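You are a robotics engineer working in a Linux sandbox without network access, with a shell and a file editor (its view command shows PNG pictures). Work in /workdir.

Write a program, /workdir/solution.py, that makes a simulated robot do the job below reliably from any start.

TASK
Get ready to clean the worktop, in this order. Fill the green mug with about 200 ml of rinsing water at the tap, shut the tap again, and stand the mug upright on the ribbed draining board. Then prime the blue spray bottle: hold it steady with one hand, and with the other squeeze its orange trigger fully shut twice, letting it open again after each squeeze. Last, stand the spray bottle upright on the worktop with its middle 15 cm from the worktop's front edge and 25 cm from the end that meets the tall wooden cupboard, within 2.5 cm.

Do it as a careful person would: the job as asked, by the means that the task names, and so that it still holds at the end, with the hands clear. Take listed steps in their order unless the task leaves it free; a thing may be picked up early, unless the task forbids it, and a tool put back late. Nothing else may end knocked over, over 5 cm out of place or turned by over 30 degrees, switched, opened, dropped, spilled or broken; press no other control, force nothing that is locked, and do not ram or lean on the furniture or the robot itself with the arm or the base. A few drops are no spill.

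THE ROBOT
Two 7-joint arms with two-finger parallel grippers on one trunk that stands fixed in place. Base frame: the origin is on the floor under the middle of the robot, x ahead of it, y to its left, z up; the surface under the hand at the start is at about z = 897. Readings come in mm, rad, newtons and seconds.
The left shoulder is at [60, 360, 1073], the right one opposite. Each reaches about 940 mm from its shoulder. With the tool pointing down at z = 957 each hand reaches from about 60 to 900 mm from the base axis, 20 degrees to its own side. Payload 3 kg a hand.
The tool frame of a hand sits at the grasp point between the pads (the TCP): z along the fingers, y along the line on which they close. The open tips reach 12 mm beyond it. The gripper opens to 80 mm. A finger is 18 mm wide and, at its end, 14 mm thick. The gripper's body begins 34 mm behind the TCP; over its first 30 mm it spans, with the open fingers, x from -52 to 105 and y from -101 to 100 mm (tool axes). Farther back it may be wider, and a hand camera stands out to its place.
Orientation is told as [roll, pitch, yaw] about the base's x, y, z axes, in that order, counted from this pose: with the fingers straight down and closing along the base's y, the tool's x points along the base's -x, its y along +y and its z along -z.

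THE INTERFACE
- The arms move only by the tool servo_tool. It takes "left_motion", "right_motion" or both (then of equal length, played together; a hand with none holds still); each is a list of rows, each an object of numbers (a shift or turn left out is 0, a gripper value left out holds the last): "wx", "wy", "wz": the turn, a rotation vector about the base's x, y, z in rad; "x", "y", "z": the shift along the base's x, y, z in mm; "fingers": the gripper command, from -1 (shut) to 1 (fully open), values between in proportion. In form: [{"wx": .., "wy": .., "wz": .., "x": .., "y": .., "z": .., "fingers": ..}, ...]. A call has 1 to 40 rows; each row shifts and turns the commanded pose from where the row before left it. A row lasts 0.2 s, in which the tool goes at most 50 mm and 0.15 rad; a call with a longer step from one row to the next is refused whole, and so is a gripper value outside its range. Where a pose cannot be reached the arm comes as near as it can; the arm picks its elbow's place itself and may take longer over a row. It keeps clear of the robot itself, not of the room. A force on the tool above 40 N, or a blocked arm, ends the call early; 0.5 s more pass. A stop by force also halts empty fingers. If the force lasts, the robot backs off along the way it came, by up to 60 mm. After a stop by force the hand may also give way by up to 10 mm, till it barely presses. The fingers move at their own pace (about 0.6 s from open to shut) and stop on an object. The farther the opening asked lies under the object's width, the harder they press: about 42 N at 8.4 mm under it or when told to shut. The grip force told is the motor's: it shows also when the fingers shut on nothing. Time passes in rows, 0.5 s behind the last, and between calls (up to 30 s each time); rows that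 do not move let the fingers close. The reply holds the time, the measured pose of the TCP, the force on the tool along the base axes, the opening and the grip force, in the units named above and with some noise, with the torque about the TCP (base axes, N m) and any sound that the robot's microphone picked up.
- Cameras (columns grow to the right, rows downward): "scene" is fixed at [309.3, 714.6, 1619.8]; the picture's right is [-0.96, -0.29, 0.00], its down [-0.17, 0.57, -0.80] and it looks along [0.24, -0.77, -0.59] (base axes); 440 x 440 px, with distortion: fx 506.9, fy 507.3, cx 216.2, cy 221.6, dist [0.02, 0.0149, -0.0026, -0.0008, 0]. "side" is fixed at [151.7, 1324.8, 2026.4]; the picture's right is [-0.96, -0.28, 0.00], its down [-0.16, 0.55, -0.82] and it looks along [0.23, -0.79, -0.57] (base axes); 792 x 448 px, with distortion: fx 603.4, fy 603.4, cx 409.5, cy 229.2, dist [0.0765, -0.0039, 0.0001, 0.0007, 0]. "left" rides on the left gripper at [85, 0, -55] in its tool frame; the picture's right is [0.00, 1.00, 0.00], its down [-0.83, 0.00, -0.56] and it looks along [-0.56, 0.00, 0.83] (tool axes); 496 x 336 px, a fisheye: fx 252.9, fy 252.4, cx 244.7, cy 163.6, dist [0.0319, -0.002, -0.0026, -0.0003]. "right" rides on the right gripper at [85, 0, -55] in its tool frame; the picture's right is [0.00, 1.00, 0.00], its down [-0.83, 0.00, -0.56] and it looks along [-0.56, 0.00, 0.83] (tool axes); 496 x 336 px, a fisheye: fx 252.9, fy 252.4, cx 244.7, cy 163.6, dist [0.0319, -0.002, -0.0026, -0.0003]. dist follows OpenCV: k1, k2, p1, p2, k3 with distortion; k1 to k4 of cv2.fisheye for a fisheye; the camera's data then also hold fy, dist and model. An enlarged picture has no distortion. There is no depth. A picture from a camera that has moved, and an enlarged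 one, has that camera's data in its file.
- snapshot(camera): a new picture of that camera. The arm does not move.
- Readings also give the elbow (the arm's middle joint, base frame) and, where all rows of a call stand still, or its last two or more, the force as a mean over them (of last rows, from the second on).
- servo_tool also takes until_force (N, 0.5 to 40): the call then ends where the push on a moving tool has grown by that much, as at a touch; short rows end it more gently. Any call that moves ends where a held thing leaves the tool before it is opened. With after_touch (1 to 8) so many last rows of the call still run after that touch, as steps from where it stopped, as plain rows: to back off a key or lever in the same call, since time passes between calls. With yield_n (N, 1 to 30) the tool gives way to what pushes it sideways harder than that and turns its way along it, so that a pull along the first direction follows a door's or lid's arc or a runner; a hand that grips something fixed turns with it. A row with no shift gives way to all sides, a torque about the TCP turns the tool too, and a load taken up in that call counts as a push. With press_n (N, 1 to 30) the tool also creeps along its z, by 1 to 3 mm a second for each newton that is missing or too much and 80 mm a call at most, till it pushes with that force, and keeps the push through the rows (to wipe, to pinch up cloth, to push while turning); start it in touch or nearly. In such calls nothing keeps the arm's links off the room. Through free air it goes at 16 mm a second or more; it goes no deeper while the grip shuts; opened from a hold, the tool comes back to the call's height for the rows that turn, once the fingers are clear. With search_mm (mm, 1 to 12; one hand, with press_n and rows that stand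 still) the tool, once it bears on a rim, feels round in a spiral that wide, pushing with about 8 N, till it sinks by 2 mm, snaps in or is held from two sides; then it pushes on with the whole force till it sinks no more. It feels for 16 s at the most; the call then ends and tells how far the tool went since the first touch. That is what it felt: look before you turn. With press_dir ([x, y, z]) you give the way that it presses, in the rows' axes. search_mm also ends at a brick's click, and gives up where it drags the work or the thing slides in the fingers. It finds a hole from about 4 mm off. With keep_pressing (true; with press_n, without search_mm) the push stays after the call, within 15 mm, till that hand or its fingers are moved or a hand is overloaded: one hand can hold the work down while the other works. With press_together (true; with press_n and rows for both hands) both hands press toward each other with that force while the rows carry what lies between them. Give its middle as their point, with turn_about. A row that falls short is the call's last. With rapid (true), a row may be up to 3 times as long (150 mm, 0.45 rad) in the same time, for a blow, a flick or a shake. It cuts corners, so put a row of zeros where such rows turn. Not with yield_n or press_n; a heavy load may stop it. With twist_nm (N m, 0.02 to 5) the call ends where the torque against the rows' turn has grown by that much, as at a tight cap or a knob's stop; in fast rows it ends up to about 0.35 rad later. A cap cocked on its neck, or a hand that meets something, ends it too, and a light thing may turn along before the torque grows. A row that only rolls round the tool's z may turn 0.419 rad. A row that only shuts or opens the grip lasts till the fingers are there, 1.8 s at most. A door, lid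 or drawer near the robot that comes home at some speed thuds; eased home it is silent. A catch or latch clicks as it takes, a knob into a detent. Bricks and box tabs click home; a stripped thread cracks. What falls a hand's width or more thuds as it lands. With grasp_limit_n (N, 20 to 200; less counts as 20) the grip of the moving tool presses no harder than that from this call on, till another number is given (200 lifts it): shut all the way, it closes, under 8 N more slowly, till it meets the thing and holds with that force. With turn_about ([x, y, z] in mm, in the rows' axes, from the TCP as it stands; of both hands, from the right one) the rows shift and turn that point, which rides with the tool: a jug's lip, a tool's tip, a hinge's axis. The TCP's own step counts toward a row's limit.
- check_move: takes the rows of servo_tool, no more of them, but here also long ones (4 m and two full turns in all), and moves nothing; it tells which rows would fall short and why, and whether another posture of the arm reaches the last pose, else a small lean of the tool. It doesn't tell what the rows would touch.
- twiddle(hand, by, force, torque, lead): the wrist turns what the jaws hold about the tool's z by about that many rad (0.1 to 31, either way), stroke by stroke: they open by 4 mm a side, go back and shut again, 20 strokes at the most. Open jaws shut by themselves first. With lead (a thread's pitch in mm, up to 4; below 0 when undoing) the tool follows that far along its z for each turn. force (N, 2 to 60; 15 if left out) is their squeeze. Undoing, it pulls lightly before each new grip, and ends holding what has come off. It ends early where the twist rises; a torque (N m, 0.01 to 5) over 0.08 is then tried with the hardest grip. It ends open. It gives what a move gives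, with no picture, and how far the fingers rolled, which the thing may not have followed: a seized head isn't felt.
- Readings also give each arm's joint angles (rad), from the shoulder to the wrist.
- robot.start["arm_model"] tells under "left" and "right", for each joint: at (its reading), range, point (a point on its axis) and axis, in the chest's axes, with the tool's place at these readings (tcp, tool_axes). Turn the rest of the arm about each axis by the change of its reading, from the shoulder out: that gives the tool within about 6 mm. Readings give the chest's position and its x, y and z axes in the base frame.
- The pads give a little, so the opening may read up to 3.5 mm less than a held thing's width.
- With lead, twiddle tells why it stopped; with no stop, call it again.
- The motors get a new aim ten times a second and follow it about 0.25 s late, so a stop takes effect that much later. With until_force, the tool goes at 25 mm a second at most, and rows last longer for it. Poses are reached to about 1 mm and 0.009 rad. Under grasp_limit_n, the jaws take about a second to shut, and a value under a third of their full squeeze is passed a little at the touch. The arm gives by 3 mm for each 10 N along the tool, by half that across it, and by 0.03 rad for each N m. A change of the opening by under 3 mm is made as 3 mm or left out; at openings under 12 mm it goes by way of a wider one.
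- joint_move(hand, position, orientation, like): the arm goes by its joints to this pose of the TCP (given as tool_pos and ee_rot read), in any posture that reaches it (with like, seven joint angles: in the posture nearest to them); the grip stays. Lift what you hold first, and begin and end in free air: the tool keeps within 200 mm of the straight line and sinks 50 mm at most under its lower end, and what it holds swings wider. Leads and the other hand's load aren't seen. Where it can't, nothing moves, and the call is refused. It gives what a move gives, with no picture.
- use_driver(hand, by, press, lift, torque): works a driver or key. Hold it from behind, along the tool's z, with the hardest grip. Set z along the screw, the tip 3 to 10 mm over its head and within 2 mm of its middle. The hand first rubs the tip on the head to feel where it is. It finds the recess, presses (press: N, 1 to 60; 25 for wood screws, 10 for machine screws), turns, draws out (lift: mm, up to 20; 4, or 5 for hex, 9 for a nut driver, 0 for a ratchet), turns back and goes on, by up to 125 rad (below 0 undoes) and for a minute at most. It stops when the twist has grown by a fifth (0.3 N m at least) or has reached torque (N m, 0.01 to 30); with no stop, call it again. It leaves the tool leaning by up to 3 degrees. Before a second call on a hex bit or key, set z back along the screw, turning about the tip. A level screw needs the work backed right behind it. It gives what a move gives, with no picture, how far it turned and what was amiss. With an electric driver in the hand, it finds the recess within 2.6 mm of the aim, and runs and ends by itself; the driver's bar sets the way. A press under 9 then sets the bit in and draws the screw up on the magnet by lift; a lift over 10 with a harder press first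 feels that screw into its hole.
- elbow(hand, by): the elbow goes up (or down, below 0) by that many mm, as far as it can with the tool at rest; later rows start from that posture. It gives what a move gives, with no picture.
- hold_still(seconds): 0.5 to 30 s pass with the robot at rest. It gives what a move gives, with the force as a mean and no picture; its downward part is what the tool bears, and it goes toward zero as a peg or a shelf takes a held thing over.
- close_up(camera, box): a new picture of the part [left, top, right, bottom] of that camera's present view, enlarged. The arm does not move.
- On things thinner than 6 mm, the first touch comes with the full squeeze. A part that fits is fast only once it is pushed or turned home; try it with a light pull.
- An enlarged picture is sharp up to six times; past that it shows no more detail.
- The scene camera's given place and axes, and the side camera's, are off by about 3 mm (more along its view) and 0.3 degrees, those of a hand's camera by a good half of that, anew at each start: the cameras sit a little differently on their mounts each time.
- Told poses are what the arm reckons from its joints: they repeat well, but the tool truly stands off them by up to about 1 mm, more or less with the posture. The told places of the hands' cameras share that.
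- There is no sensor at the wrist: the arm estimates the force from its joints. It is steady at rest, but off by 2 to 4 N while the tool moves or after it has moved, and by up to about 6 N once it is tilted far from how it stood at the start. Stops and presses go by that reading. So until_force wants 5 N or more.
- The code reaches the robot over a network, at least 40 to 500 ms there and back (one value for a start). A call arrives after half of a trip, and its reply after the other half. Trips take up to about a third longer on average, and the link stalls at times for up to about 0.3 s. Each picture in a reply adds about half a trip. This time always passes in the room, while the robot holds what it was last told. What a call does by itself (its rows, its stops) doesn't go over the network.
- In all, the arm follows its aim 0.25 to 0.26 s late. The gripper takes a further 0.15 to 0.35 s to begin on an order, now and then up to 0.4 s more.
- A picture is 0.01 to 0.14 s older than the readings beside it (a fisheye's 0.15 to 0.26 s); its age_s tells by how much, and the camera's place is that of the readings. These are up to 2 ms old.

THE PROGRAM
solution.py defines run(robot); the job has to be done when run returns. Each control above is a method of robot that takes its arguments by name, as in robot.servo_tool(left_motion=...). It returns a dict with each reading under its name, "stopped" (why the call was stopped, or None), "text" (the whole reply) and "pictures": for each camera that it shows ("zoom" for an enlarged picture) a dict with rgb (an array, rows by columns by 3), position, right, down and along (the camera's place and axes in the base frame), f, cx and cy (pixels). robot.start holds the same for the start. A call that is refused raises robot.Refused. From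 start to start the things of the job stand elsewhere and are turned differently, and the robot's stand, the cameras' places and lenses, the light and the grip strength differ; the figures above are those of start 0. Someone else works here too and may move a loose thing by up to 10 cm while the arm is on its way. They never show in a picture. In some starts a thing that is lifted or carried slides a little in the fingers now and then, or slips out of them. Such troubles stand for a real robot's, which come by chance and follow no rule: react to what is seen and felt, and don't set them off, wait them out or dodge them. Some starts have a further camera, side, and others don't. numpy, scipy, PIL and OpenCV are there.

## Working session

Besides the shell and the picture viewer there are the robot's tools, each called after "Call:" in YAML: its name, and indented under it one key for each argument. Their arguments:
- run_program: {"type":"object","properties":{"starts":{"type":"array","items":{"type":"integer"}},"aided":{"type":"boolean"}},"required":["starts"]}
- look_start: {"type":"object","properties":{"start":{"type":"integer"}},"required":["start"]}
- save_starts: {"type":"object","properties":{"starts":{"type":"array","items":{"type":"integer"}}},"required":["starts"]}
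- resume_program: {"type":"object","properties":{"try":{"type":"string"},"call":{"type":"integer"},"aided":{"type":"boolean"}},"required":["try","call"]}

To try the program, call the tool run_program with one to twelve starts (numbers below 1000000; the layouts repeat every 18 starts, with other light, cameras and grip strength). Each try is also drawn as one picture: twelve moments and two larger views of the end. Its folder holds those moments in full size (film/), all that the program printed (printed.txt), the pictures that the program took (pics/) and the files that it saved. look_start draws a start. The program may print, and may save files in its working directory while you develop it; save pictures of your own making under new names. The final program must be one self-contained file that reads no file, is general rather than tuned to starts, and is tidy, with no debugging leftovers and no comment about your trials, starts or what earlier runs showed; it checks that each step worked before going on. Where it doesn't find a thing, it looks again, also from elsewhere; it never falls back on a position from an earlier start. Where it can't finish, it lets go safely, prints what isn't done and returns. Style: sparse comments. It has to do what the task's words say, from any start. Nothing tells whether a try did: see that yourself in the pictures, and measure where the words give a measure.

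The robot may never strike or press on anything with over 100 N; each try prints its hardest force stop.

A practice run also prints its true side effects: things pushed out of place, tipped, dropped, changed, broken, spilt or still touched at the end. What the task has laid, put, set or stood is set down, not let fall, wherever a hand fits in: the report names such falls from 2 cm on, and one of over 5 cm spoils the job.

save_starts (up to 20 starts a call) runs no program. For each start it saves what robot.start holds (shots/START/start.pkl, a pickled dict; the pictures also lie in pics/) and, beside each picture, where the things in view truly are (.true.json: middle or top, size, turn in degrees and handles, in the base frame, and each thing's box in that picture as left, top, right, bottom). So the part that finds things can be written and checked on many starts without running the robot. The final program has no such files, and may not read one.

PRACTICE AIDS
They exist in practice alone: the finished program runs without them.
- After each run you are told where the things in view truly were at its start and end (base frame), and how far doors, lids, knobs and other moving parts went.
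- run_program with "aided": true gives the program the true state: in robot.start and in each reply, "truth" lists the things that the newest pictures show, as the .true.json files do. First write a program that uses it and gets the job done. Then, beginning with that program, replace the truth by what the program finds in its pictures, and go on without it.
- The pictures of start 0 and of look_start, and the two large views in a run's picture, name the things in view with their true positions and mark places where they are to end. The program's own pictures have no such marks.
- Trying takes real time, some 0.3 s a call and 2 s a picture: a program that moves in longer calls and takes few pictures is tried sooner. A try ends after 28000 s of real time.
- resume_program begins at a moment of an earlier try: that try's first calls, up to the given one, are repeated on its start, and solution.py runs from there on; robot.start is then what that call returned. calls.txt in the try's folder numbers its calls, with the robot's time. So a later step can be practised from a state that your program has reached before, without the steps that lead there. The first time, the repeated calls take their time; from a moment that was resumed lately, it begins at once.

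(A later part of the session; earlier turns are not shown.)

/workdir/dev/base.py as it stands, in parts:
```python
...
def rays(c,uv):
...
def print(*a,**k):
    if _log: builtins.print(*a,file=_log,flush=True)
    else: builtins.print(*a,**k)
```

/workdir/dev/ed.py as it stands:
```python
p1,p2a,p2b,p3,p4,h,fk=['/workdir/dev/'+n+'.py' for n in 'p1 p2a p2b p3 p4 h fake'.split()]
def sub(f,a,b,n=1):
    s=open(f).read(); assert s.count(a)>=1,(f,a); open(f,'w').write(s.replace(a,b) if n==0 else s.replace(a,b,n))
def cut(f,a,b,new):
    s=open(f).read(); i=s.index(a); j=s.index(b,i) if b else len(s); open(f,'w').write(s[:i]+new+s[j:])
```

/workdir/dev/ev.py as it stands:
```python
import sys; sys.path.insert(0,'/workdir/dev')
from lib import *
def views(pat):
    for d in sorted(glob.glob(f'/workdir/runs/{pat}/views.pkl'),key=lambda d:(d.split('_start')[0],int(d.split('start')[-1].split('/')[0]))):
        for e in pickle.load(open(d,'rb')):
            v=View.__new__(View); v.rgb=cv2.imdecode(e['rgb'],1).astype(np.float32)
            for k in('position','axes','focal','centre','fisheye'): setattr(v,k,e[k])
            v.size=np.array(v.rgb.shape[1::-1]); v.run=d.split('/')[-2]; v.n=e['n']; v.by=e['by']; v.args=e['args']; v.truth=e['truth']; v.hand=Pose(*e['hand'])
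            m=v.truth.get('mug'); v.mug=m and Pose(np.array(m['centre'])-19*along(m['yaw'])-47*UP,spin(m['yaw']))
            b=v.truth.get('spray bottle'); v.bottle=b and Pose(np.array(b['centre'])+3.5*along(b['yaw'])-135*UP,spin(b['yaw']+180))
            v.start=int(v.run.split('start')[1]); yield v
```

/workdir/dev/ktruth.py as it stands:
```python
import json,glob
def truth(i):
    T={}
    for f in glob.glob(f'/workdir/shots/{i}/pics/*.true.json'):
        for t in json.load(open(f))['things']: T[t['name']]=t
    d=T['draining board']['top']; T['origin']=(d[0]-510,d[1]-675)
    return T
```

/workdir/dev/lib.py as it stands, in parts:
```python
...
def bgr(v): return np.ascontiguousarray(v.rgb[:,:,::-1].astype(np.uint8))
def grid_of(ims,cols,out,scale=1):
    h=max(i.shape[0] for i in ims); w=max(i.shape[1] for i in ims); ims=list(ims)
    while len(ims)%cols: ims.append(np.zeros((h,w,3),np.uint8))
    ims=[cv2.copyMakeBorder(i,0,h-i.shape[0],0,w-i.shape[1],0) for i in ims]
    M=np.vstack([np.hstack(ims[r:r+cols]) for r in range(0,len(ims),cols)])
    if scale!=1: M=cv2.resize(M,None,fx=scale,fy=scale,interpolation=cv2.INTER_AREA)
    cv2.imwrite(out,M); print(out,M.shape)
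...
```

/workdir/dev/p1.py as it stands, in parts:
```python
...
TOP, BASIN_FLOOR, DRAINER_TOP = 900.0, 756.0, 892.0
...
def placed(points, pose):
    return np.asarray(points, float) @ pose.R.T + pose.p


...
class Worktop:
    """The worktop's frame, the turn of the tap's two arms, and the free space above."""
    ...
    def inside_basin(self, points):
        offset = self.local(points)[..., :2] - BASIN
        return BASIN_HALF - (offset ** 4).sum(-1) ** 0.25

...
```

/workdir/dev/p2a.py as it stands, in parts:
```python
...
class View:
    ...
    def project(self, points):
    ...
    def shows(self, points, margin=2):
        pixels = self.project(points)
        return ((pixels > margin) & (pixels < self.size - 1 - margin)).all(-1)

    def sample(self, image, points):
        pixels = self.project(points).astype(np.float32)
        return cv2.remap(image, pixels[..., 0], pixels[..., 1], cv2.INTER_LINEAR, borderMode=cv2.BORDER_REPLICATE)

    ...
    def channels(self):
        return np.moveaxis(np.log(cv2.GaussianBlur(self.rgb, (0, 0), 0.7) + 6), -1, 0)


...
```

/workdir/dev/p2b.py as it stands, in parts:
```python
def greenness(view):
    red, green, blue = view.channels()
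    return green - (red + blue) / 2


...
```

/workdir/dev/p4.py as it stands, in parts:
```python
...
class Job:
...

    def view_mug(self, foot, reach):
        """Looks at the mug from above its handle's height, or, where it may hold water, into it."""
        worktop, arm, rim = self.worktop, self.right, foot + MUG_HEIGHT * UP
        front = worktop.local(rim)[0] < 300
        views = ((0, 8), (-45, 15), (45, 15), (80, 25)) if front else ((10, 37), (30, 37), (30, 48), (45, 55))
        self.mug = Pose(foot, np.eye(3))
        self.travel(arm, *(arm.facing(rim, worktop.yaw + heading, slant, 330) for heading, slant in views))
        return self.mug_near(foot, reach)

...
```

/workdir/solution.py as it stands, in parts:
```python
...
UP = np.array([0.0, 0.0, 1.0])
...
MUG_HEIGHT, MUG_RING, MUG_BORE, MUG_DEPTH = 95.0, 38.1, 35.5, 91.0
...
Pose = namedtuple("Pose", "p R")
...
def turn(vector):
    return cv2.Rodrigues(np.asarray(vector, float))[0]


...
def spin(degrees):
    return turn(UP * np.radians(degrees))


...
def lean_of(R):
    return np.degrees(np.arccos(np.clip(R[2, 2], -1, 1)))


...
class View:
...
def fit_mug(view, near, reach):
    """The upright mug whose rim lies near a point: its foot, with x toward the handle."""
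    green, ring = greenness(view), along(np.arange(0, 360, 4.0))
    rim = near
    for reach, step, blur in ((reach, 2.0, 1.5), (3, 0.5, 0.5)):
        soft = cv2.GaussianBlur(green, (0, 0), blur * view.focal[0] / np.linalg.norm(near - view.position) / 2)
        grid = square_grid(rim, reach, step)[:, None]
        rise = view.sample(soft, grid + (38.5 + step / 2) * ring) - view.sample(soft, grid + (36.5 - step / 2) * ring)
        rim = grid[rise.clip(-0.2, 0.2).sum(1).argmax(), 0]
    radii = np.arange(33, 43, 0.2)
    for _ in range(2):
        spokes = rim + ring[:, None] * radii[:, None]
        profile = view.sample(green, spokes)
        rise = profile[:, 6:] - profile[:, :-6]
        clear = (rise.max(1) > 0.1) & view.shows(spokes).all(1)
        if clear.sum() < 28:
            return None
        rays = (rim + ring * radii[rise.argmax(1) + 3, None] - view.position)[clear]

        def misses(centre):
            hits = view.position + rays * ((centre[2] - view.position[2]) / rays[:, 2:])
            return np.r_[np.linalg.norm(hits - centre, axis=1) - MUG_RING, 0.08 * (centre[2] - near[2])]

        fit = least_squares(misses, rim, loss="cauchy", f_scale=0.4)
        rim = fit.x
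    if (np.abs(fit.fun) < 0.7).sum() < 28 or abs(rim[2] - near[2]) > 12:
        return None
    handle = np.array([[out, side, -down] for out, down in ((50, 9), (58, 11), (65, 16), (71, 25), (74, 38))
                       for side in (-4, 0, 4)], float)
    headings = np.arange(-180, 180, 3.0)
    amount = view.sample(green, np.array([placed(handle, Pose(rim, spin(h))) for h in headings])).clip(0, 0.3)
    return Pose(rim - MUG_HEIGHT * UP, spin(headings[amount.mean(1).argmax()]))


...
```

View /tmp/m.png

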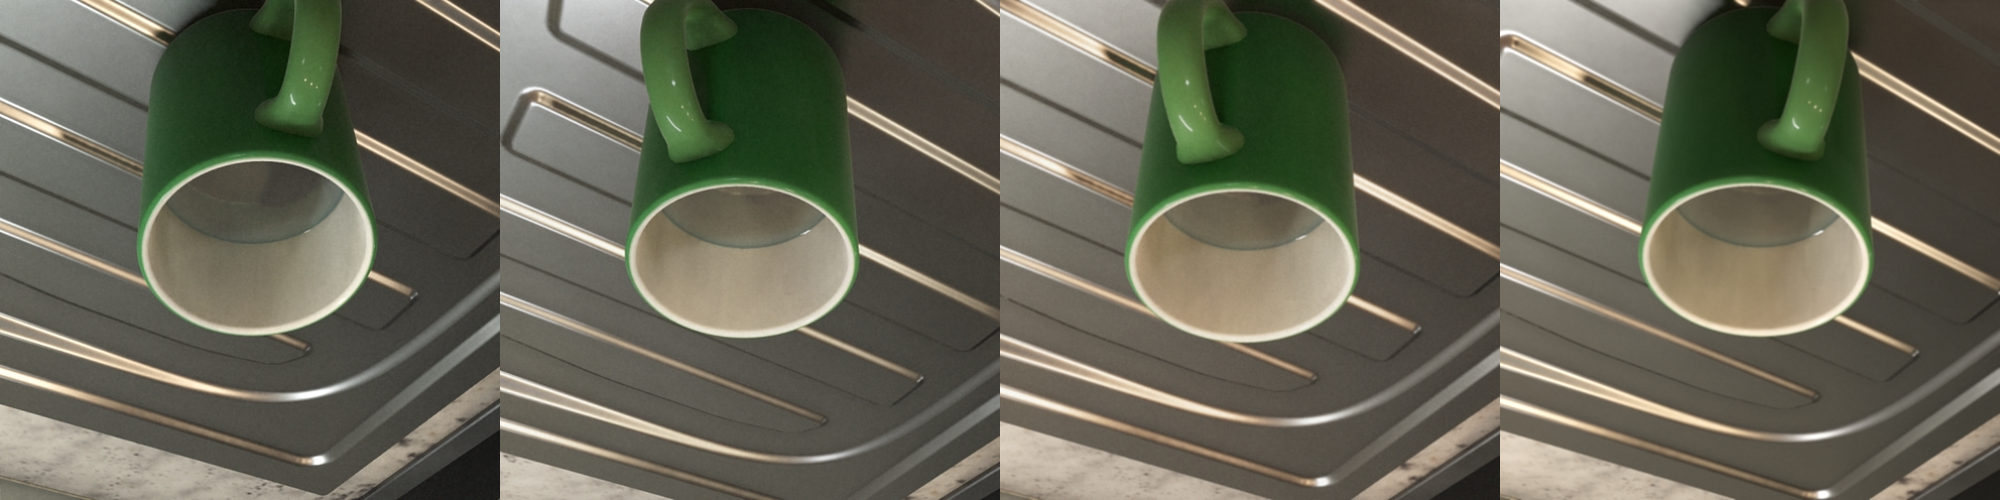

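View /workdir/runs/010_start10/film/11_293s.png

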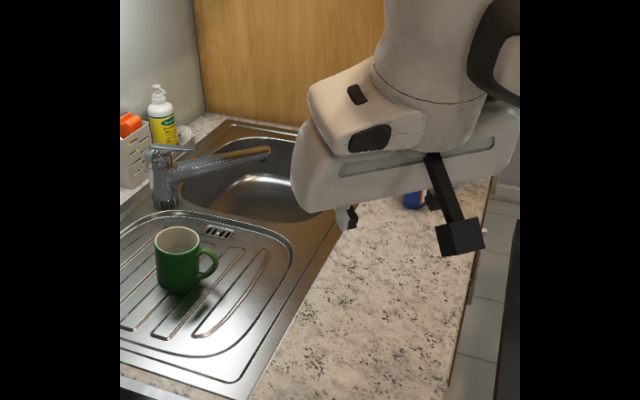

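```bash
cd /workdir; export OMP_NUM_THREADS=1; cat dev/lib.py | head -40; cat > /tmp/a.py <<'E'
import sys; sys.path.insert(0,'/workdir/dev')
from ev import *
ims=[]
W={'10':(250,-500),'14':(300,-450),'15':(250,-450),'17':(300,-500)}
for v in views('010_start1[0457]'):
    if v.mug is not None and v.mug.p[2]>885 and v.mug.p[0]>700 and 'view_mug' in v.by:
        x0,y0=W[str(v.start)]
        u,w=np.meshgrid(np.arange(360,660,0.5),np.arange(560,860,0.5))
        P=np.stack([u+x0,w+y0,np.full_like(u,892)],-1)
        im=(v.sample(v.rgb,P)*v.shows(P)[...,None]).clip(0,255)
        im=(255*(im/255)**0.7).astype(np.uint8).copy()
        for k in range(360,660,20):
            cv2.line(im,(2*(k-360),0),(2*(k-360),12),(255,255,0),1); cv2.putText(im,str(k),(2*(k-360)-12,24),0,0.35,(255,255,0))
        for k in range(560,860,20):
            cv2.putText(im,str(k),(0,2*(k-560)+4),0,0.35,(255,255,0))
        c=v.mug.p-[x0,y0,0]; print(v.run,c)
        cv2.circle(im,(int(2*(c[0]-360)),int(2*(c[1]-560))),76,(255,0,255),1)
        ims.append(im)
cv2.imwrite('/tmp/m.png',np.vstack([np.hstack(ims[:2]),np.hstack(ims[2:])])[...,::-1])
E
python /tmp/a.py; grep -h worktop runs/010_start1[0457]/log.txt
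```

```text
import sys, glob, json, pickle, time, os
sys.path.insert(0,'/workdir/dev')
import numpy as np, cv2
_src=''.join(open(f).read() for f in sorted(glob.glob('/workdir/dev/p[0-9]*.py')))
exec(compile(_src,'prog','exec'),globals())
from ktruth import truth
def start(i): return pickle.load(open(f'/workdir/shots/{i}/start.pkl','rb'))
def loadv(path):
    path=path[:-4] if path.endswith('.png') else path
    c=json.load(open(path+'.json')); c['rgb']=cv2.imread(path+'.png')[:,:,::-1].copy(); return View(c)
def bgr(v): return np.ascontiguousarray(v.rgb[:,:,::-1].astype(np.uint8))
def grid_of(ims,cols,out,scale=1):
    h=max(i.shape[0] for i in ims); w=max(i.shape[1] for i in ims); ims=list(ims)
    while len(ims)%cols: ims.append(np.zeros((h,w,3),np.uint8))
    ims=[cv2.copyMakeBorder(i,0,h-i.shape[0],0,w-i.shape[1],0) for i in ims]
    M=np.vstack([np.hstack(ims[r:r+cols]) for r in range(0,len(ims),cols)])
    if scale!=1: M=cv2.resize(M,None,fx=scale,fy=scale,interpolation=cv2.INTER_AREA)
    cv2.imwrite(out,M); print(out,M.shape)
def draw_bottle(v,pose,im=None):
    im=bgr(v) if im is None else im
    for c,p in bottle_parts():
        h=cv2.convexHull((v.project(placed(p,pose))*16).astype(np.int32))
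        cv2.polylines(im,[h],True,{'blue':(255,255,0),'any':(255,0,255),'orange':(0,255,255),'white':(0,255,0)}[c],1,cv2.LINE_AA,4)
    return im
def dots(v,P,im,col=(0,0,255)):
    for u in v.project(np.reshape(P,(-1,3))): cv2.circle(im,(int(u[0]*16),int(u[1]*16)),16,col,-1,cv2.LINE_AA,4)
    return im
np.set_printoptions(precision=1,suppress=True,linewidth=200)
def tp(s,h):
    return Pose(np.array(s[h+'_tool_pos']),Rotation.from_euler('xyz',s[h+'_ee_rot']).as_matrix()@TOOL_DOWN)
def why(arm_model,q,path,W,obst=None,opening=80):
    P=[q]
    for k,g in enumerate(path):
        p=arm_model.follow(P[-1],[g])
        if p is None: return f'unreachable at {k} from q={P[-1]}'
        P+=p[1:]
    out=[]
    f=[(W.distance(B[:,:3])-B[:,3]) for B in (arm_model.balls(x,opening) for x in P)]
    i=int(np.argmin([x.min() for x in f])); s=f'furn {f[i].min():.0f} (step {i}/{len(P)} ball {f[i].argmin()})'
    if obst is not None: s+=f' obst {min(gap_between(arm_model.balls(x,opening),obst) for x in P):.0f}'
010_start10 [509.4 673.6 892. ]
010_start14 [458.  623.8 892. ]
010_start15 [493.2 655.7 893. ]
010_start17 [472.4 645.9 893. ]
  worktop (array([ 251.8, -500.8,    0. ]), np.float64(0.09))
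  worktop (array([ 250.9, -502.1,    0. ]), np.float64(0.27))
  worktop (array([ 302.7, -451.6,    0. ]), np.float64(-0.02))
  worktop (array([ 300.5, -452.9,    0. ]), np.float64(0.14))
  worktop (array([ 253.5, -452.3,    0. ]), np.float64(0.21))
  worktop (array([ 251.4, -452. ,    0. ]), np.float64(0.21))
  worktop (array([ 303.4, -499. ,    0. ]), np.float64(0.03))
  worktop (array([ 301.9, -497.8,    0. ]), np.float64(0.13))
```

View /tmp/m.png

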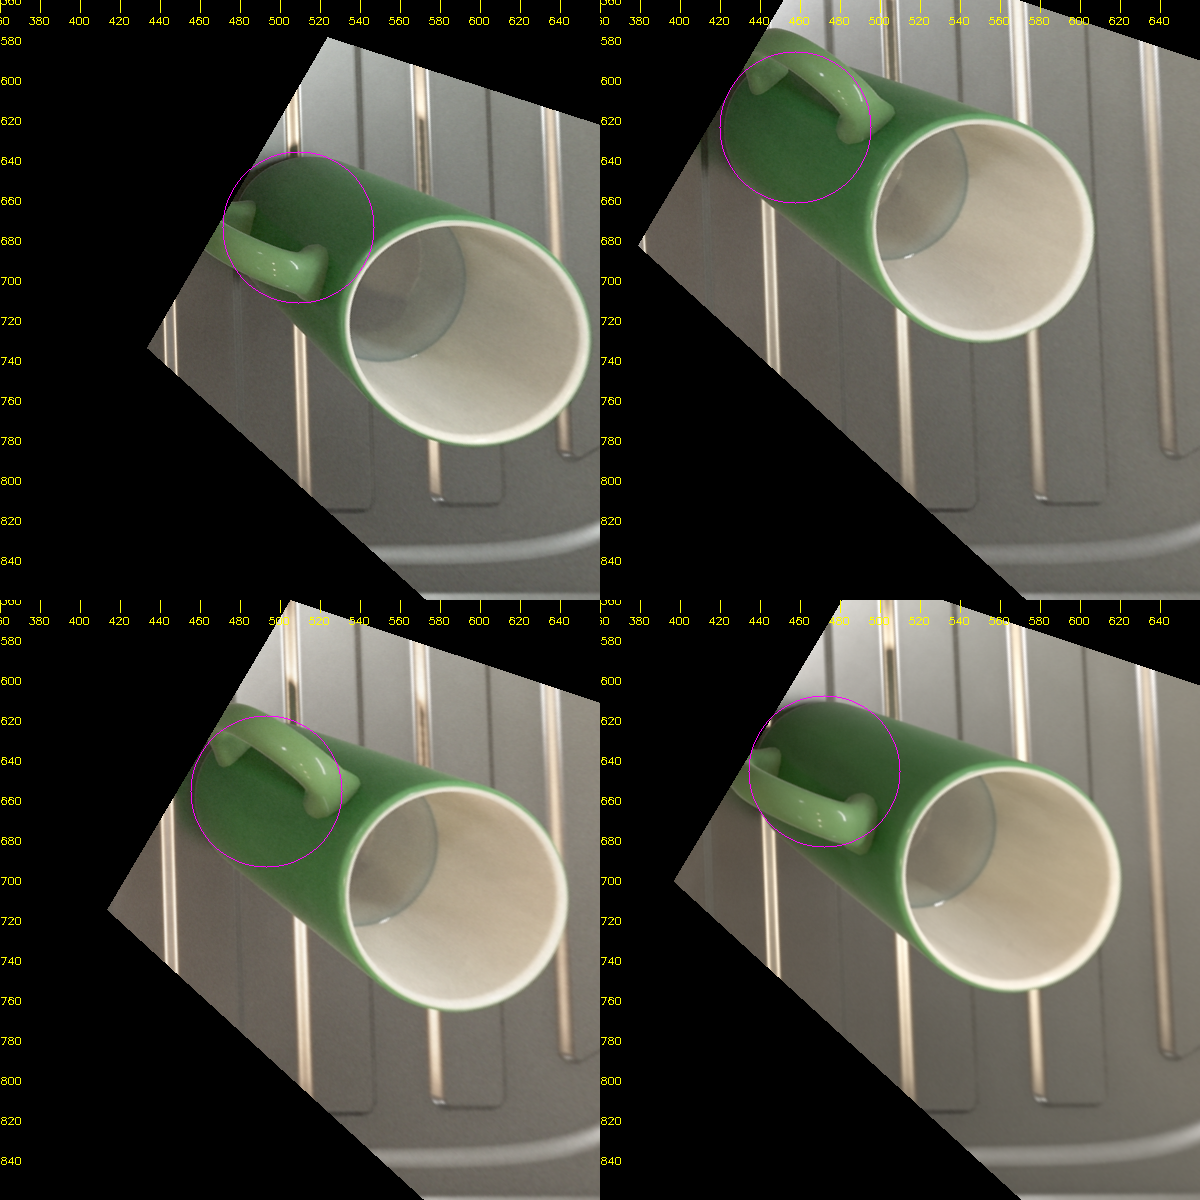

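```bash
cd /workdir; export OMP_NUM_THREADS=1; cp solution.py dev/old_010.py; python - <<'E'
import sys; sys.path.insert(0,'/workdir/dev')
from ed import *
sub(p2b,'''    radii = np.arange(33, 43, 0.2)
    for _ in range(2):
        spokes = rim + ring[:, None] * radii[:, None]
''','''    radii, lean = np.arange(32, 44, 0.2), np.zeros(2)
    for _ in range(2):
        spokes = rim + ring[:, None] * radii[:, None]
''')
sub(p2b,'''        def misses(centre):
            hits = view.position + rays * ((centre[2] - view.position[2]) / rays[:, 2:])
            return np.r_[np.linalg.norm(hits - centre, axis=1) - MUG_RING, 0.08 * (centre[2] - near[2])]

        fit = least_squares(misses, rim, loss="cauchy", f_scale=0.4)
        rim = fit.x
''','''        def misses(x):
            centre, axis = x[:3], np.r_[x[3:], MUG_HEIGHT]
            hits = view.position + rays * ((centre - view.position) @ axis / (rays @ axis))[:, None]
            return np.r_[np.linalg.norm(hits - centre, axis=1) - MUG_RING, 0.08 * (centre[2] - near[2]), 0.1 * x[3:]]

        fit = least_squares(misses, np.r_[rim, lean], loss="cauchy", f_scale=0.4)
        rim, lean = fit.x[:3], fit.x[3:]
''')
sub(p2b,'''    return Pose(rim - MUG_HEIGHT * UP, spin(headings[amount.mean(1).argmax()]))''',
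'''    leaning = turn(np.cross(UP, np.r_[lean, 0]) / MUG_HEIGHT)
    return Pose(rim - MUG_HEIGHT * UP, leaning @ spin(headings[amount.mean(1).argmax()]))''')
E
cat > /tmp/a.py <<'E'
import sys; sys.path.insert(0,'/workdir/dev')
from ev import *
import collections
R=collections.defaultdict(list)
for v in views('0[01][90]_start*'):
    if v.by[0]=='mug_near' and v.mug is not None:
        rim,r=v.args
        m=fit_mug(v,rim,r-55)
        k=(v.by[1], 'basin' if v.mug.p[2]<800 else 'drainer' if v.mug.p[2]<897 else 'top')
        if m is None: R[k].append((v.run,v.n,None)); continue
        R[k].append((v.run,v.n,lean_of(m.R),*(m.p-v.mug.p)))
for k,l in R.items():
    ok=np.array([x[2:] for x in l if x[2] is not None])
    print(k,len(l),'none',[x[:2] for x in l if x[2] is None])
    print('   lean',np.sort(ok[:,0])[::max(1,len(ok)//12)],ok[:,0].max().round(1),'mean',ok[:,1:].mean(0),'sd',ok[:,1:].std(0),'max',np.abs(ok[:,1:]).max(0))
E
python /tmp/a.py; git -C /workdir status 2>/dev/null | head -1
```

```text
('find', 'top') 20 none [('010_start14', 8)]
   lean [0.2 0.5 0.6 0.8 0.9 1.  1.  1.1 1.3 1.4 1.6 1.6 1.7 1.7 1.7 2.  2.1 2.3 2.4] 2.4 mean [ 0.  -0.3  1.7] sd [0.9 1.3 1.2] max [2.  2.5 3.9]
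('find_mug', 'top') 9 none [('009_start3', 56)]
   lean [3.  3.  3.1 4.1 4.1 4.5 4.7 4.9] 4.9 mean [ 0.1 -0.2  1.4] sd [0.7 1.  1.3] max [1.4 1.4 3.4]
('carry_mug', 'top') 28 none [('009_start3', 49), ('010_start9', 48), ('010_start15', 47)]
   lean [0.  0.1 0.3 0.4 0.5 0.5 0.5 0.6 0.7 0.8 0.8 0.9 1.1] 1.1 mean [ 0.5 -0.2  0.3] sd [1.1 1.1 0.5] max [2.8 2.4 1.5]
('find_mug', 'basin') 32 none [('009_start7', 55)]
   lean [0.6 0.6 0.6 0.7 0.7 0.7 0.7 0.8 1.  1.  1.  1.1 1.1 1.1 1.1 1.2] 1.2 mean [-0.9 -0.3  0.9] sd [1.2 1.1 0.6] max [2.9 2.1 2.1]
('carry_mug', 'basin') 20 none []
   lean [0.1 0.1 0.2 0.3 0.3 0.4 0.4 0.4 0.4 0.4 0.5 0.5 0.5 0.5 0.5 0.5 0.6 0.6 0.8 0.9] 0.9 mean [-0.4 -0.8  0.4] sd [0.9 1.3 0.4] max [1.7 3.9 1.2]
('find_mug', 'drainer') 6 none []
   lean [0.6 0.8 1.  1.2 1.3 1.8] 1.8 mean [-1.6 -1.9  1.1] sd [1.3 1.3 0.7] max [3.1 3.7 2. ]
('find', 'basin') 1 none []
   lean [1.] 1.0 mean [-3.8 -1.6  5.2] sd [0. 0. 0.] max [3.8 1.6 5.2]
('view_mug', 'top') 20 none [('010_start9', 53), ('010_start15', 52)]
   lean [2.7 2.7 2.8 2.9 2.9 2.9 3.  3.4 3.4 3.6 3.6 3.6 3.7 3.8 3.9 4.  4.1 4.4] 4.4 mean [0.1 0.4 1.9] sd [0.9 1.2 1.3] max [1.7 2.5 3.9]
('view_mug', 'basin') 40 none []
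   lean [0.4 0.5 0.7 0.8 0.8 0.8 0.9 0.9 0.9 0.9 0.9 0.9 1.2 1.2] 1.2 mean [-0.9 -0.6  1.3] sd [0.9 0.6 0.7] max [2.4 1.7 2.6]
('view_mug', 'drainer') 8 none []
   lean [0.7 0.8 0.8 1.1 1.3 1.4 1.7 6.7] 6.7 mean [-2.8 -2.   1.8] sd [2.7 0.7 0.7] max [9.5 2.8 3.3]
```

```bash
cd /workdir; sed -n 1,45p runs/010_start14/log.txt | sed 's/ q\[.*\]//' | cut -c1-170; grep -n -B6 -A8 "^! plan" runs/010_start14/log.txt | sed 's/ q\[.*\]//' | cut -c1-170; grep -A2 "#56 \|#55 " runs/009_start3/log.txt runs/009_start7/log.txt | sed 's/ q\[.*\]//' | cut -c1-170
```

```text
  camera_mount -> [ 84.3   0.7 -56.9]
  camera_mount -> [ 85.4  -0.8 -53.9]
survey
   #1 t4 l servo n16 p[ 330.1  379.5 1289.7] e0.6 w80.0 g0.0 F[ 1.4 -1.  -0.1] 
  worktop (array([ 302.7, -451.6,    0. ]), np.float64(-0.02))
   #2 t8 r servo n6 p[ 389.4 -191.8 1320.5] e0.8 w80.0 g0.0 F[-0.6 -0.9  0.9] 
   #3 rest w80.0 F[0.2 0.  0.7]
   #4 snapshot r TRUTH mug [ 392.8 -129.4  947. ] h-17 t0 bot [ 500.   185.5 1035. ] h-90 t0 trig -0.0
  worktop (array([ 300.5, -452.9,    0. ]), np.float64(0.14))
find_mug
  plan -> leg(0.0,None,[],n1) cpu0.0
   #5 t13 r servo n4 p[ 439.7 -192.4 1320.3] e0.4 w80.0 g0.2 F[ 0.3  1.5 -0.1] 
   #6 rest w80.0 F[ 0.8  1.  -0.1]
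   #7 snapshot r TRUTH mug [ 392.8 -129.4  947. ] h-17 t0 bot [ 500.   185.5 1035. ] h-90 t0 trig -0.0
  spot_of -> [586.5 361.8 900. ]
   #8 close_up r TRUTH mug [ 392.8 -129.4  947. ] h-17 t0 bot [ 500.   185.5 1035. ] h-90 t0 trig -0.0
  fit_mug -> None
  plan -> leg(0.5,None,[0],n2) cpu0.0
   #9 t16 r joint n0 p[ 439.9 -192.6 1320.3] e0.3 w80.0 g0.1 F[ 0.9  0.8 -0.4] 
   #10 t19 r servo n10 p[ 699.8 -191.8 1149.9] e0.1 w80.0 g0.0 F[0.  0.8 1.3] 
   #11 rest w80.0 F[-0.2  0.6  1.2]
   #12 snapshot r TRUTH mug [ 392.8 -129.4  947. ] h-17 t0 bot [ 500.   185.5 1035. ] h-90 t0 lev -0.0 dome 0.0 trig -0.0
  spot_of -> None
! plan: the right arm has no clear way
  plan -> leg(0.0,None,[],n1) cpu0.0
   #13 t23 r servo n10 p[ 519.2  -22.4 1330.1] e0.3 w80.0 g0.0 F[-0.3  1.   1.1] 
   #14 rest w80.0 F[-0.2  1.5  0.5]
   #15 snapshot r TRUTH mug [ 392.8 -129.4  947. ] h-17 t0 bot [ 500.   185.5 1035. ] h-90 t0 trig -0.0
  spot_of -> [ 435.7 -126.5  900. ]
   #16 close_up r TRUTH mug [ 392.8 -129.4  947. ] h-17 t0 bot [ 500.   185.5 1035. ] h-90 t0 trig -0.0
  fit_mug -> P([ 394.3 -129.6  902.2] h-18)
  water_in -> 0.0
  plan -> leg(0.0,None,[],n1) cpu0.0
   #17 t27 r servo n7 p[ 413.  -128.3 1244.6] e0.6 w80.0 g0.1 F[-0.3  2.   0.9] 
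   #18 rest w80.0 F[-0.3  2.1  0.8]
   #19 close_up r TRUTH mug [ 392.8 -129.4  947. ] h-17 t0 bot [ 500.   185.5 1035. ] h-90 t0 trig -0.0
  fit_mug -> P([ 393.6 -130.2  902. ] h-18)
  water_in -> 0.0
carry_bottle
take_bottle
find_bottle
  plan -> leg(0.0,None,[],n1) cpu0.0
   #20 t30 l servo n3 p[ 330.2  379.6 1289.7] e0.5 w80.0 g0.0 F[ 0.6 -0.6  1.4] 
   #21 rest w80.0 F[ 0.6 -0.6  1.4]
   #22 snapshot l TRUTH mug [ 392.8 -129.4  947. ] h-17 t0 bot [ 500.   185.5 1035. ] h-90 t0 trig -0.0
18-  plan -> leg(0.5,None,[0],n2) cpu0.0
19-   #9 t16 r joint n0 p[ 439.9 -192.6 1320.3] e0.3 w80.0 g0.1 F[ 0.9  0.8 -0.4] 
20-   #10 t19 r servo n10 p[ 699.8 -191.8 1149.9] e0.1 w80.0 g0.0 F[0.  0.8 1.3] 
21-   #11 rest w80.0 F[-0.2  0.6  1.2]
22-   #12 snapshot r TRUTH mug [ 392.8 -129.4  947. ] h-17 t0 bot [ 500.   185.5 1035. ] h-90 t0 lev -0.0 dome 0.0 trig -0.0
23-  spot_of -> None
24:! plan: the right arm has no clear way
25-  plan -> leg(0.0,None,[],n1) cpu0.0
26-   #13 t23 r servo n10 p[ 519.2  -22.4 1330.1] e0.3 w80.0 g0.0 F[-0.3  1.   1.1] 
27-   #14 rest w80.0 F[-0.2  1.5  0.5]
28-   #15 snapshot r TRUTH mug [ 392.8 -129.4  947. ] h-17 t0 bot [ 500.   185.5 1035. ] h-90 t0 trig -0.0
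29-  spot_of -> [ 435.7 -126.5  900. ]
30-   #16 close_up r TRUTH mug [ 392.8 -129.4  947. ] h-17 t0 bot [ 500.   185.5 1035. ] h-90 t0 trig -0.0
31-  fit_mug -> P([ 394.3 -129.6  902.2] h-18)
32-  water_in -> 0.0
runs/009_start3/log.txt:   #55 rest w79.4 F[-0.3 -0.1 -0.8]
runs/009_start3/log.txt:   #56 close_up r TRUTH mug [ 351.9 -245.2  947. ] h-118 t0 bot [ 463.1  359.5 1035. ] h-92 t0 trig -0.0
runs/009_start3/log.txt-  fit_mug -> None
runs/009_start3/log.txt-   #57 t92 r servo n4 p[ 388.6 -191.7 1319.7] e1.4 w79.4 g0.1 F[-0.1  1.6 -0.7] 
--
runs/009_start7/log.txt:   #55 close_up r TRUTH mug [ 728. -224.  803.] h180 t0 bot [ 465.1  361.5 1035. ] h-92 t0 trig -0.0
runs/009_start7/log.txt-  fit_mug -> None
runs/009_start7/log.txt:   #56 t127 r servo n5 p[ 391.5 -192.1 1321. ] e1.5 w80.0 g0.0 F[-0.2  0.1 -0.9] 
runs/009_start7/log.txt-  approach -> opt(0.0,None) cpu0.0
runs/009_start7/log.txt-   #57 rest w80.0 F[-0.2 -0.9 -1.2]
```

```bash
cd /workdir; export OMP_NUM_THREADS=1; cat > /tmp/a.py <<'E'
import sys; sys.path.insert(0,'/workdir/dev')
from ev import *
ims=[]
for v in views('010_start14'):
    if v.n in (4,7,15):
        g=greenness(v); im=bgr(v); ims.append(im); 
        ims.append(cv2.cvtColor((g.clip(0,0.5)*510).astype(np.uint8),cv2.COLOR_GRAY2BGR))
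        print(v.n,v.project(v.mug.p+70*UP), v.project([586,362,970]))
grid_of(ims[0::2]+ims[1::2],3,'/tmp/m.png')
E
python /tmp/a.py
```

```text
4 [282.8  85.7] [461.3 179.5]
7 [284.5  55.4] [468.3 162.4]
15 [165.   90.9] [432.6 108.7]
/tmp/m.png (672, 1488, 3)
```

View /tmp/m.png

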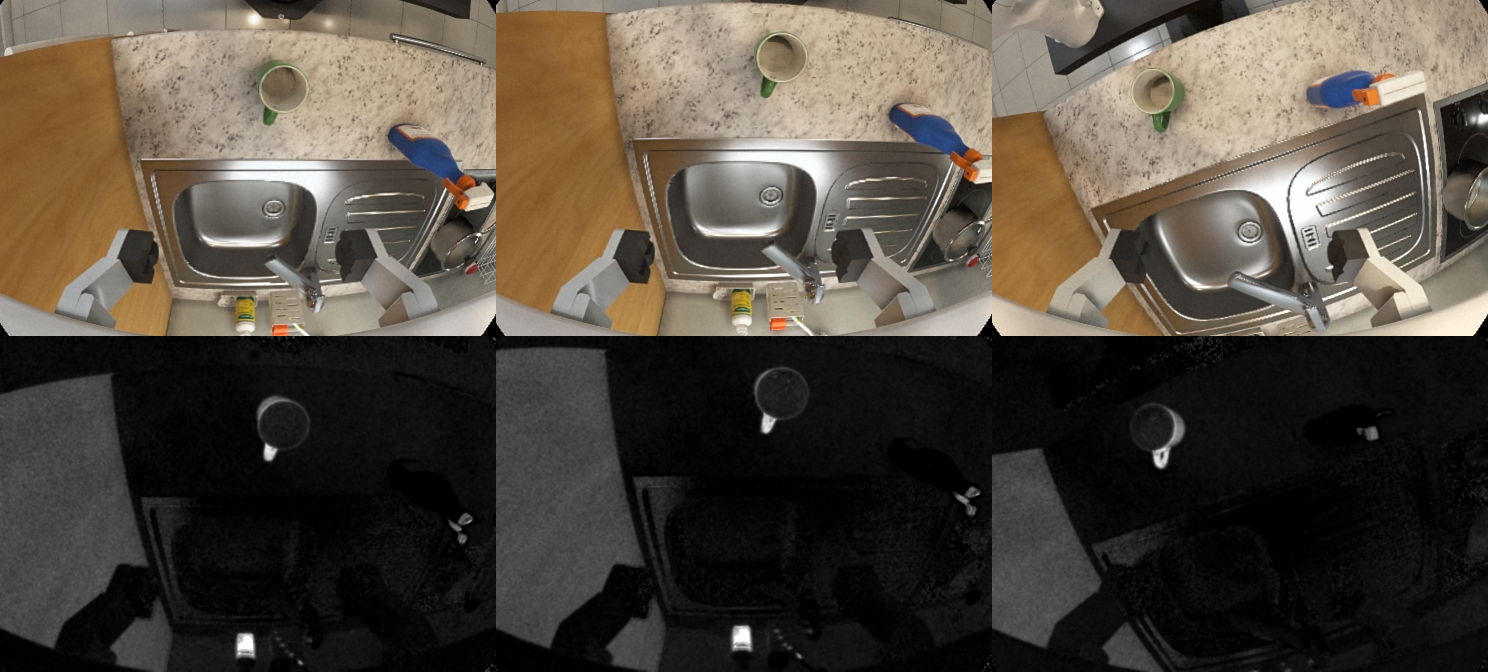

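```bash
cd /workdir; export OMP_NUM_THREADS=1; cat > /tmp/a.py <<'E'
import sys; sys.path.insert(0,'/workdir/dev')
from ev import *
def WT(s):
    l=s%18; return Worktop(300 if l in(14,17) else 250, -550 if l==0 else -500 if l in (2,4,10,12,13,17) else -450,0)
def amounts(view,colour,worktop,height,floors,true):
    u, v = np.meshgrid(np.arange(0, 660, 8.0), np.arange(30, 1000, 8.0)); T=F=0
    for floor in floors:
        places = placed(np.stack([u, v, np.full_like(u, floor + height)], -1), worktop.frame)
        there = ((worktop.inside_basin(places) > 0) == (floor == BASIN_FLOOR)) & view.shows(places)
        if floor == BASIN_FLOOR:
            share = (view.position[2] - TOP) / (view.position[2] - floor - height)
            there &= worktop.inside_basin(view.position + share * (places - view.position)) > 0
        a = cv2.GaussianBlur(view.sample(colour.astype(np.float32), places) * there, (0, 0), 3)
        near=np.linalg.norm(places[...,:2]-true[:2],axis=-1)<110
        T=max(T,a[near].max()); F=max(F,a[~near].max())
    return T,F
R=[]
for v in views('0[01][90]_start*'):
    if v.fisheye is not None and v.mug is not None and ('survey' in v.by or 'find_mug' in v.by):
        r,g,b=v.channels(); row=[]
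        for m in (greenness(v)>0.2,np.minimum(g-r,g-b)>0.08,(greenness(v)>0.2)&(g>r),(greenness(v)>0.15)&(g>r-0.05)):
            row+=amounts(v,m,WT(v.start),70,(TOP,BASIN_FLOOR),v.mug.p)
        R.append(row)
        if row[0]<2*row[1] or row[4]<0.06 or row[5]>0.01: print(v.run,v.n,np.round(row,3).tolist())
R=np.array(R); print(len(R),R.min(0).round(3).tolist(),R.max(0).round(3).tolist())
E
python /tmp/a.py
```

```text
009_start2 4 [0.18400000035762787, 0.11999999731779099, 0.17499999701976776, 0.014000000432133675, 0.18400000035762787, 0.014999999664723873, 0.23399999737739563, 0.01899999938905239]
009_start2 7 [0.19699999690055847, 0.10700000077486038, 0.18299999833106995, 0.014000000432133675, 0.19699999690055847, 0.017000000923871994, 0.24300000071525574, 0.01899999938905239]
009_start3 4 [0.12999999523162842, 0.04500000178813934, 0.1289999932050705, 0.014000000432133675, 0.12999999523162842, 0.014999999664723873, 0.15299999713897705, 0.01600000075995922]
009_start3 7 [0.12700000405311584, 0.0560000017285347, 0.12600000202655792, 0.014000000432133675, 0.12700000405311584, 0.014000000432133675, 0.1469999998807907, 0.01600000075995922]
009_start3 59 [0.1289999932050705, 0.014999999664723873, 0.11800000071525574, 0.014000000432133675, 0.12800000607967377, 0.014999999664723873, 0.1340000033378601, 0.01600000075995922]
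009_start5 4 [0.12999999523162842, 0.017999999225139618, 0.0989999994635582, 0.010999999940395355, 0.12399999797344208, 0.012000000104308128, 0.1889999955892563, 0.014000000432133675]
009_start5 7 [0.14000000059604645, 0.017999999225139618, 0.10599999874830246, 0.010999999940395355, 0.13699999451637268, 0.010999999940395355, 0.19699999690055847, 0.014999999664723873]
009_start6 7 [0.1599999964237213, 0.03700000047683716, 0.20600000023841858, 0.03099999949336052, 0.1599999964237213, 0.009999999776482582, 0.23999999463558197, 0.012000000104308128]
009_start7 4 [0.20900000631809235, 0.01600000075995922, 0.20800000429153442, 0.01600000075995922, 0.20900000631809235, 0.01600000075995922, 0.2540000081062317, 0.017999999225139618]
009_start7 7 [0.2070000022649765, 0.01899999938905239, 0.22599999606609344, 0.01600000075995922, 0.2070000022649765, 0.01600000075995922, 0.24799999594688416, 0.017999999225139618]
009_start7 58 [0.5109999775886536, 0.06400000303983688, 0.5379999876022339, 0.07900000363588333, 0.5109999775886536, 0.06400000303983688, 0.5740000009536743, 0.07699999958276749]
009_start8 4 [0.21199999749660492, 0.09099999815225601, 0.15800000727176666, 0.012000000104308128, 0.21199999749660492, 0.013000000268220901, 0.2540000081062317, 0.014000000432133675]
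009_start8 7 [0.21400000154972076, 0.07000000029802322, 0.17299999296665192, 0.013000000268220901, 0.21400000154972076, 0.013000000268220901, 0.24699999392032623, 0.013000000268220901]
009_start14 4 [0.13600000739097595, 0.0989999994635582, 0.13699999451637268, 0.014999999664723873, 0.13600000739097595, 0.014999999664723873, 0.15299999713897705, 0.017000000923871994]
009_start14 7 [0.16200000047683716, 0.13899999856948853, 0.16500000655651093, 0.017000000923871994, 0.16200000047683716, 0.017000000923871994, 0.1770000010728836, 0.017999999225139618]
010_start7 4 [0.20800000429153442, 0.014000000432133675, 0.23000000417232513, 0.017000000923871994, 0.20800000429153442, 0.014000000432133675, 0.26899999380111694, 0.020999999716877937]
010_start7 7 [0.2150000035762787, 0.020999999716877937, 0.2240000069141388, 0.01600000075995922, 0.2150000035762787, 0.014999999664723873, 0.24899999797344208, 0.017000000923871994]
010_start8 4 [0.22599999606609344, 0.08299999684095383, 0.17499999701976776, 0.013000000268220901, 0.22599999606609344, 0.013000000268220901, 0.24899999797344208, 0.014000000432133675]
010_start8 7 [0.21899999678134918, 0.04800000041723251, 0.16599999368190765, 0.012000000104308128, 0.21899999678134918, 0.013000000268220901, 0.2529999911785126, 0.014000000432133675]
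010_start9 56 [0.1080000028014183, 0.010999999940395355, 0.0820000022649765, 0.009999999776482582, 0.10499999672174454, 0.010999999940395355, 0.11900000274181366, 0.012000000104308128]
010_start10 4 [0.19699999690055847, 0.06400000303983688, 0.18299999833106995, 0.01899999938905239, 0.19699999690055847, 0.019999999552965164, 0.23000000417232513, 0.02199999988079071]
010_start10 7 [0.1889999955892563, 0.07000000029802322, 0.1940000057220459, 0.02199999988079071, 0.1889999955892563, 0.02199999988079071, 0.22300000488758087, 0.02199999988079071]
010_start14 4 [0.14100000262260437, 0.0860000029206276, 0.14100000262260437, 0.01600000075995922, 0.14100000262260437, 0.01600000075995922, 0.14399999380111694, 0.017000000923871994]
010_start14 7 [0.15199999511241913, 0.13500000536441803, 0.14900000393390656, 0.017000000923871994, 0.15199999511241913, 0.017000000923871994, 0.18000000715255737, 0.01899999938905239]
010_start14 12 [0, 0, 0, 0, 0, 0, 0, 0]
010_start14 15 [0.24300000071525574, 0.05400000140070915, 0.23399999737739563, 0.020999999716877937, 0.24300000071525574, 0.020999999716877937, 0.2709999978542328, 0.02199999988079071]
010_start15 4 [0.2370000034570694, 0.02199999988079071, 0.16300000250339508, 0.01899999938905239, 0.22599999606609344, 0.02199999988079071, 0.30399999022483826, 0.024000000208616257]
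010_start15 7 [0.25200000405311584, 0.020999999716877937, 0.18400000035762787, 0.017999999225139618, 0.23999999463558197, 0.020999999716877937, 0.3059999942779541, 0.023000000044703484]
010_start15 55 [0.414000004529953, 0.017999999225139618, 0.34599998593330383, 0.010999999940395355, 0.414000004529953, 0.017999999225139618, 0.45399999618530273, 0.020999999716877937]
010_start16 4 [0.2849999964237213, 0.16099999845027924, 0.2709999978542328, 0.017999999225139618, 0.2849999964237213, 0.019999999552965164, 0.3269999921321869, 0.02500000037252903]
010_start16 7 [0.28700000047683716, 0.13500000536441803, 0.27300000190734863, 0.019999999552965164, 0.28700000047683716, 0.019999999552965164, 0.3370000123977661, 0.02800000086426735]
010_start17 4 [0.40400001406669617, 0.11699999868869781, 0.382999986410141, 0.020999999716877937, 0.40299999713897705, 0.02500000037252903, 0.46299999952316284, 0.03500000014901161]
010_start17 7 [0.3449999988079071, 0.04800000041723251, 0.28299999237060547, 0.017000000923871994, 0.3449999988079071, 0.01899999938905239, 0.38499999046325684, 0.026000000536441803]
38 [0.0, 0.0, 0.0, 0.0, 0.0, 0.0, 0.0, 0.0] [0.511, 0.161, 0.538, 0.079, 0.511, 0.064, 0.574, 0.077]
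```

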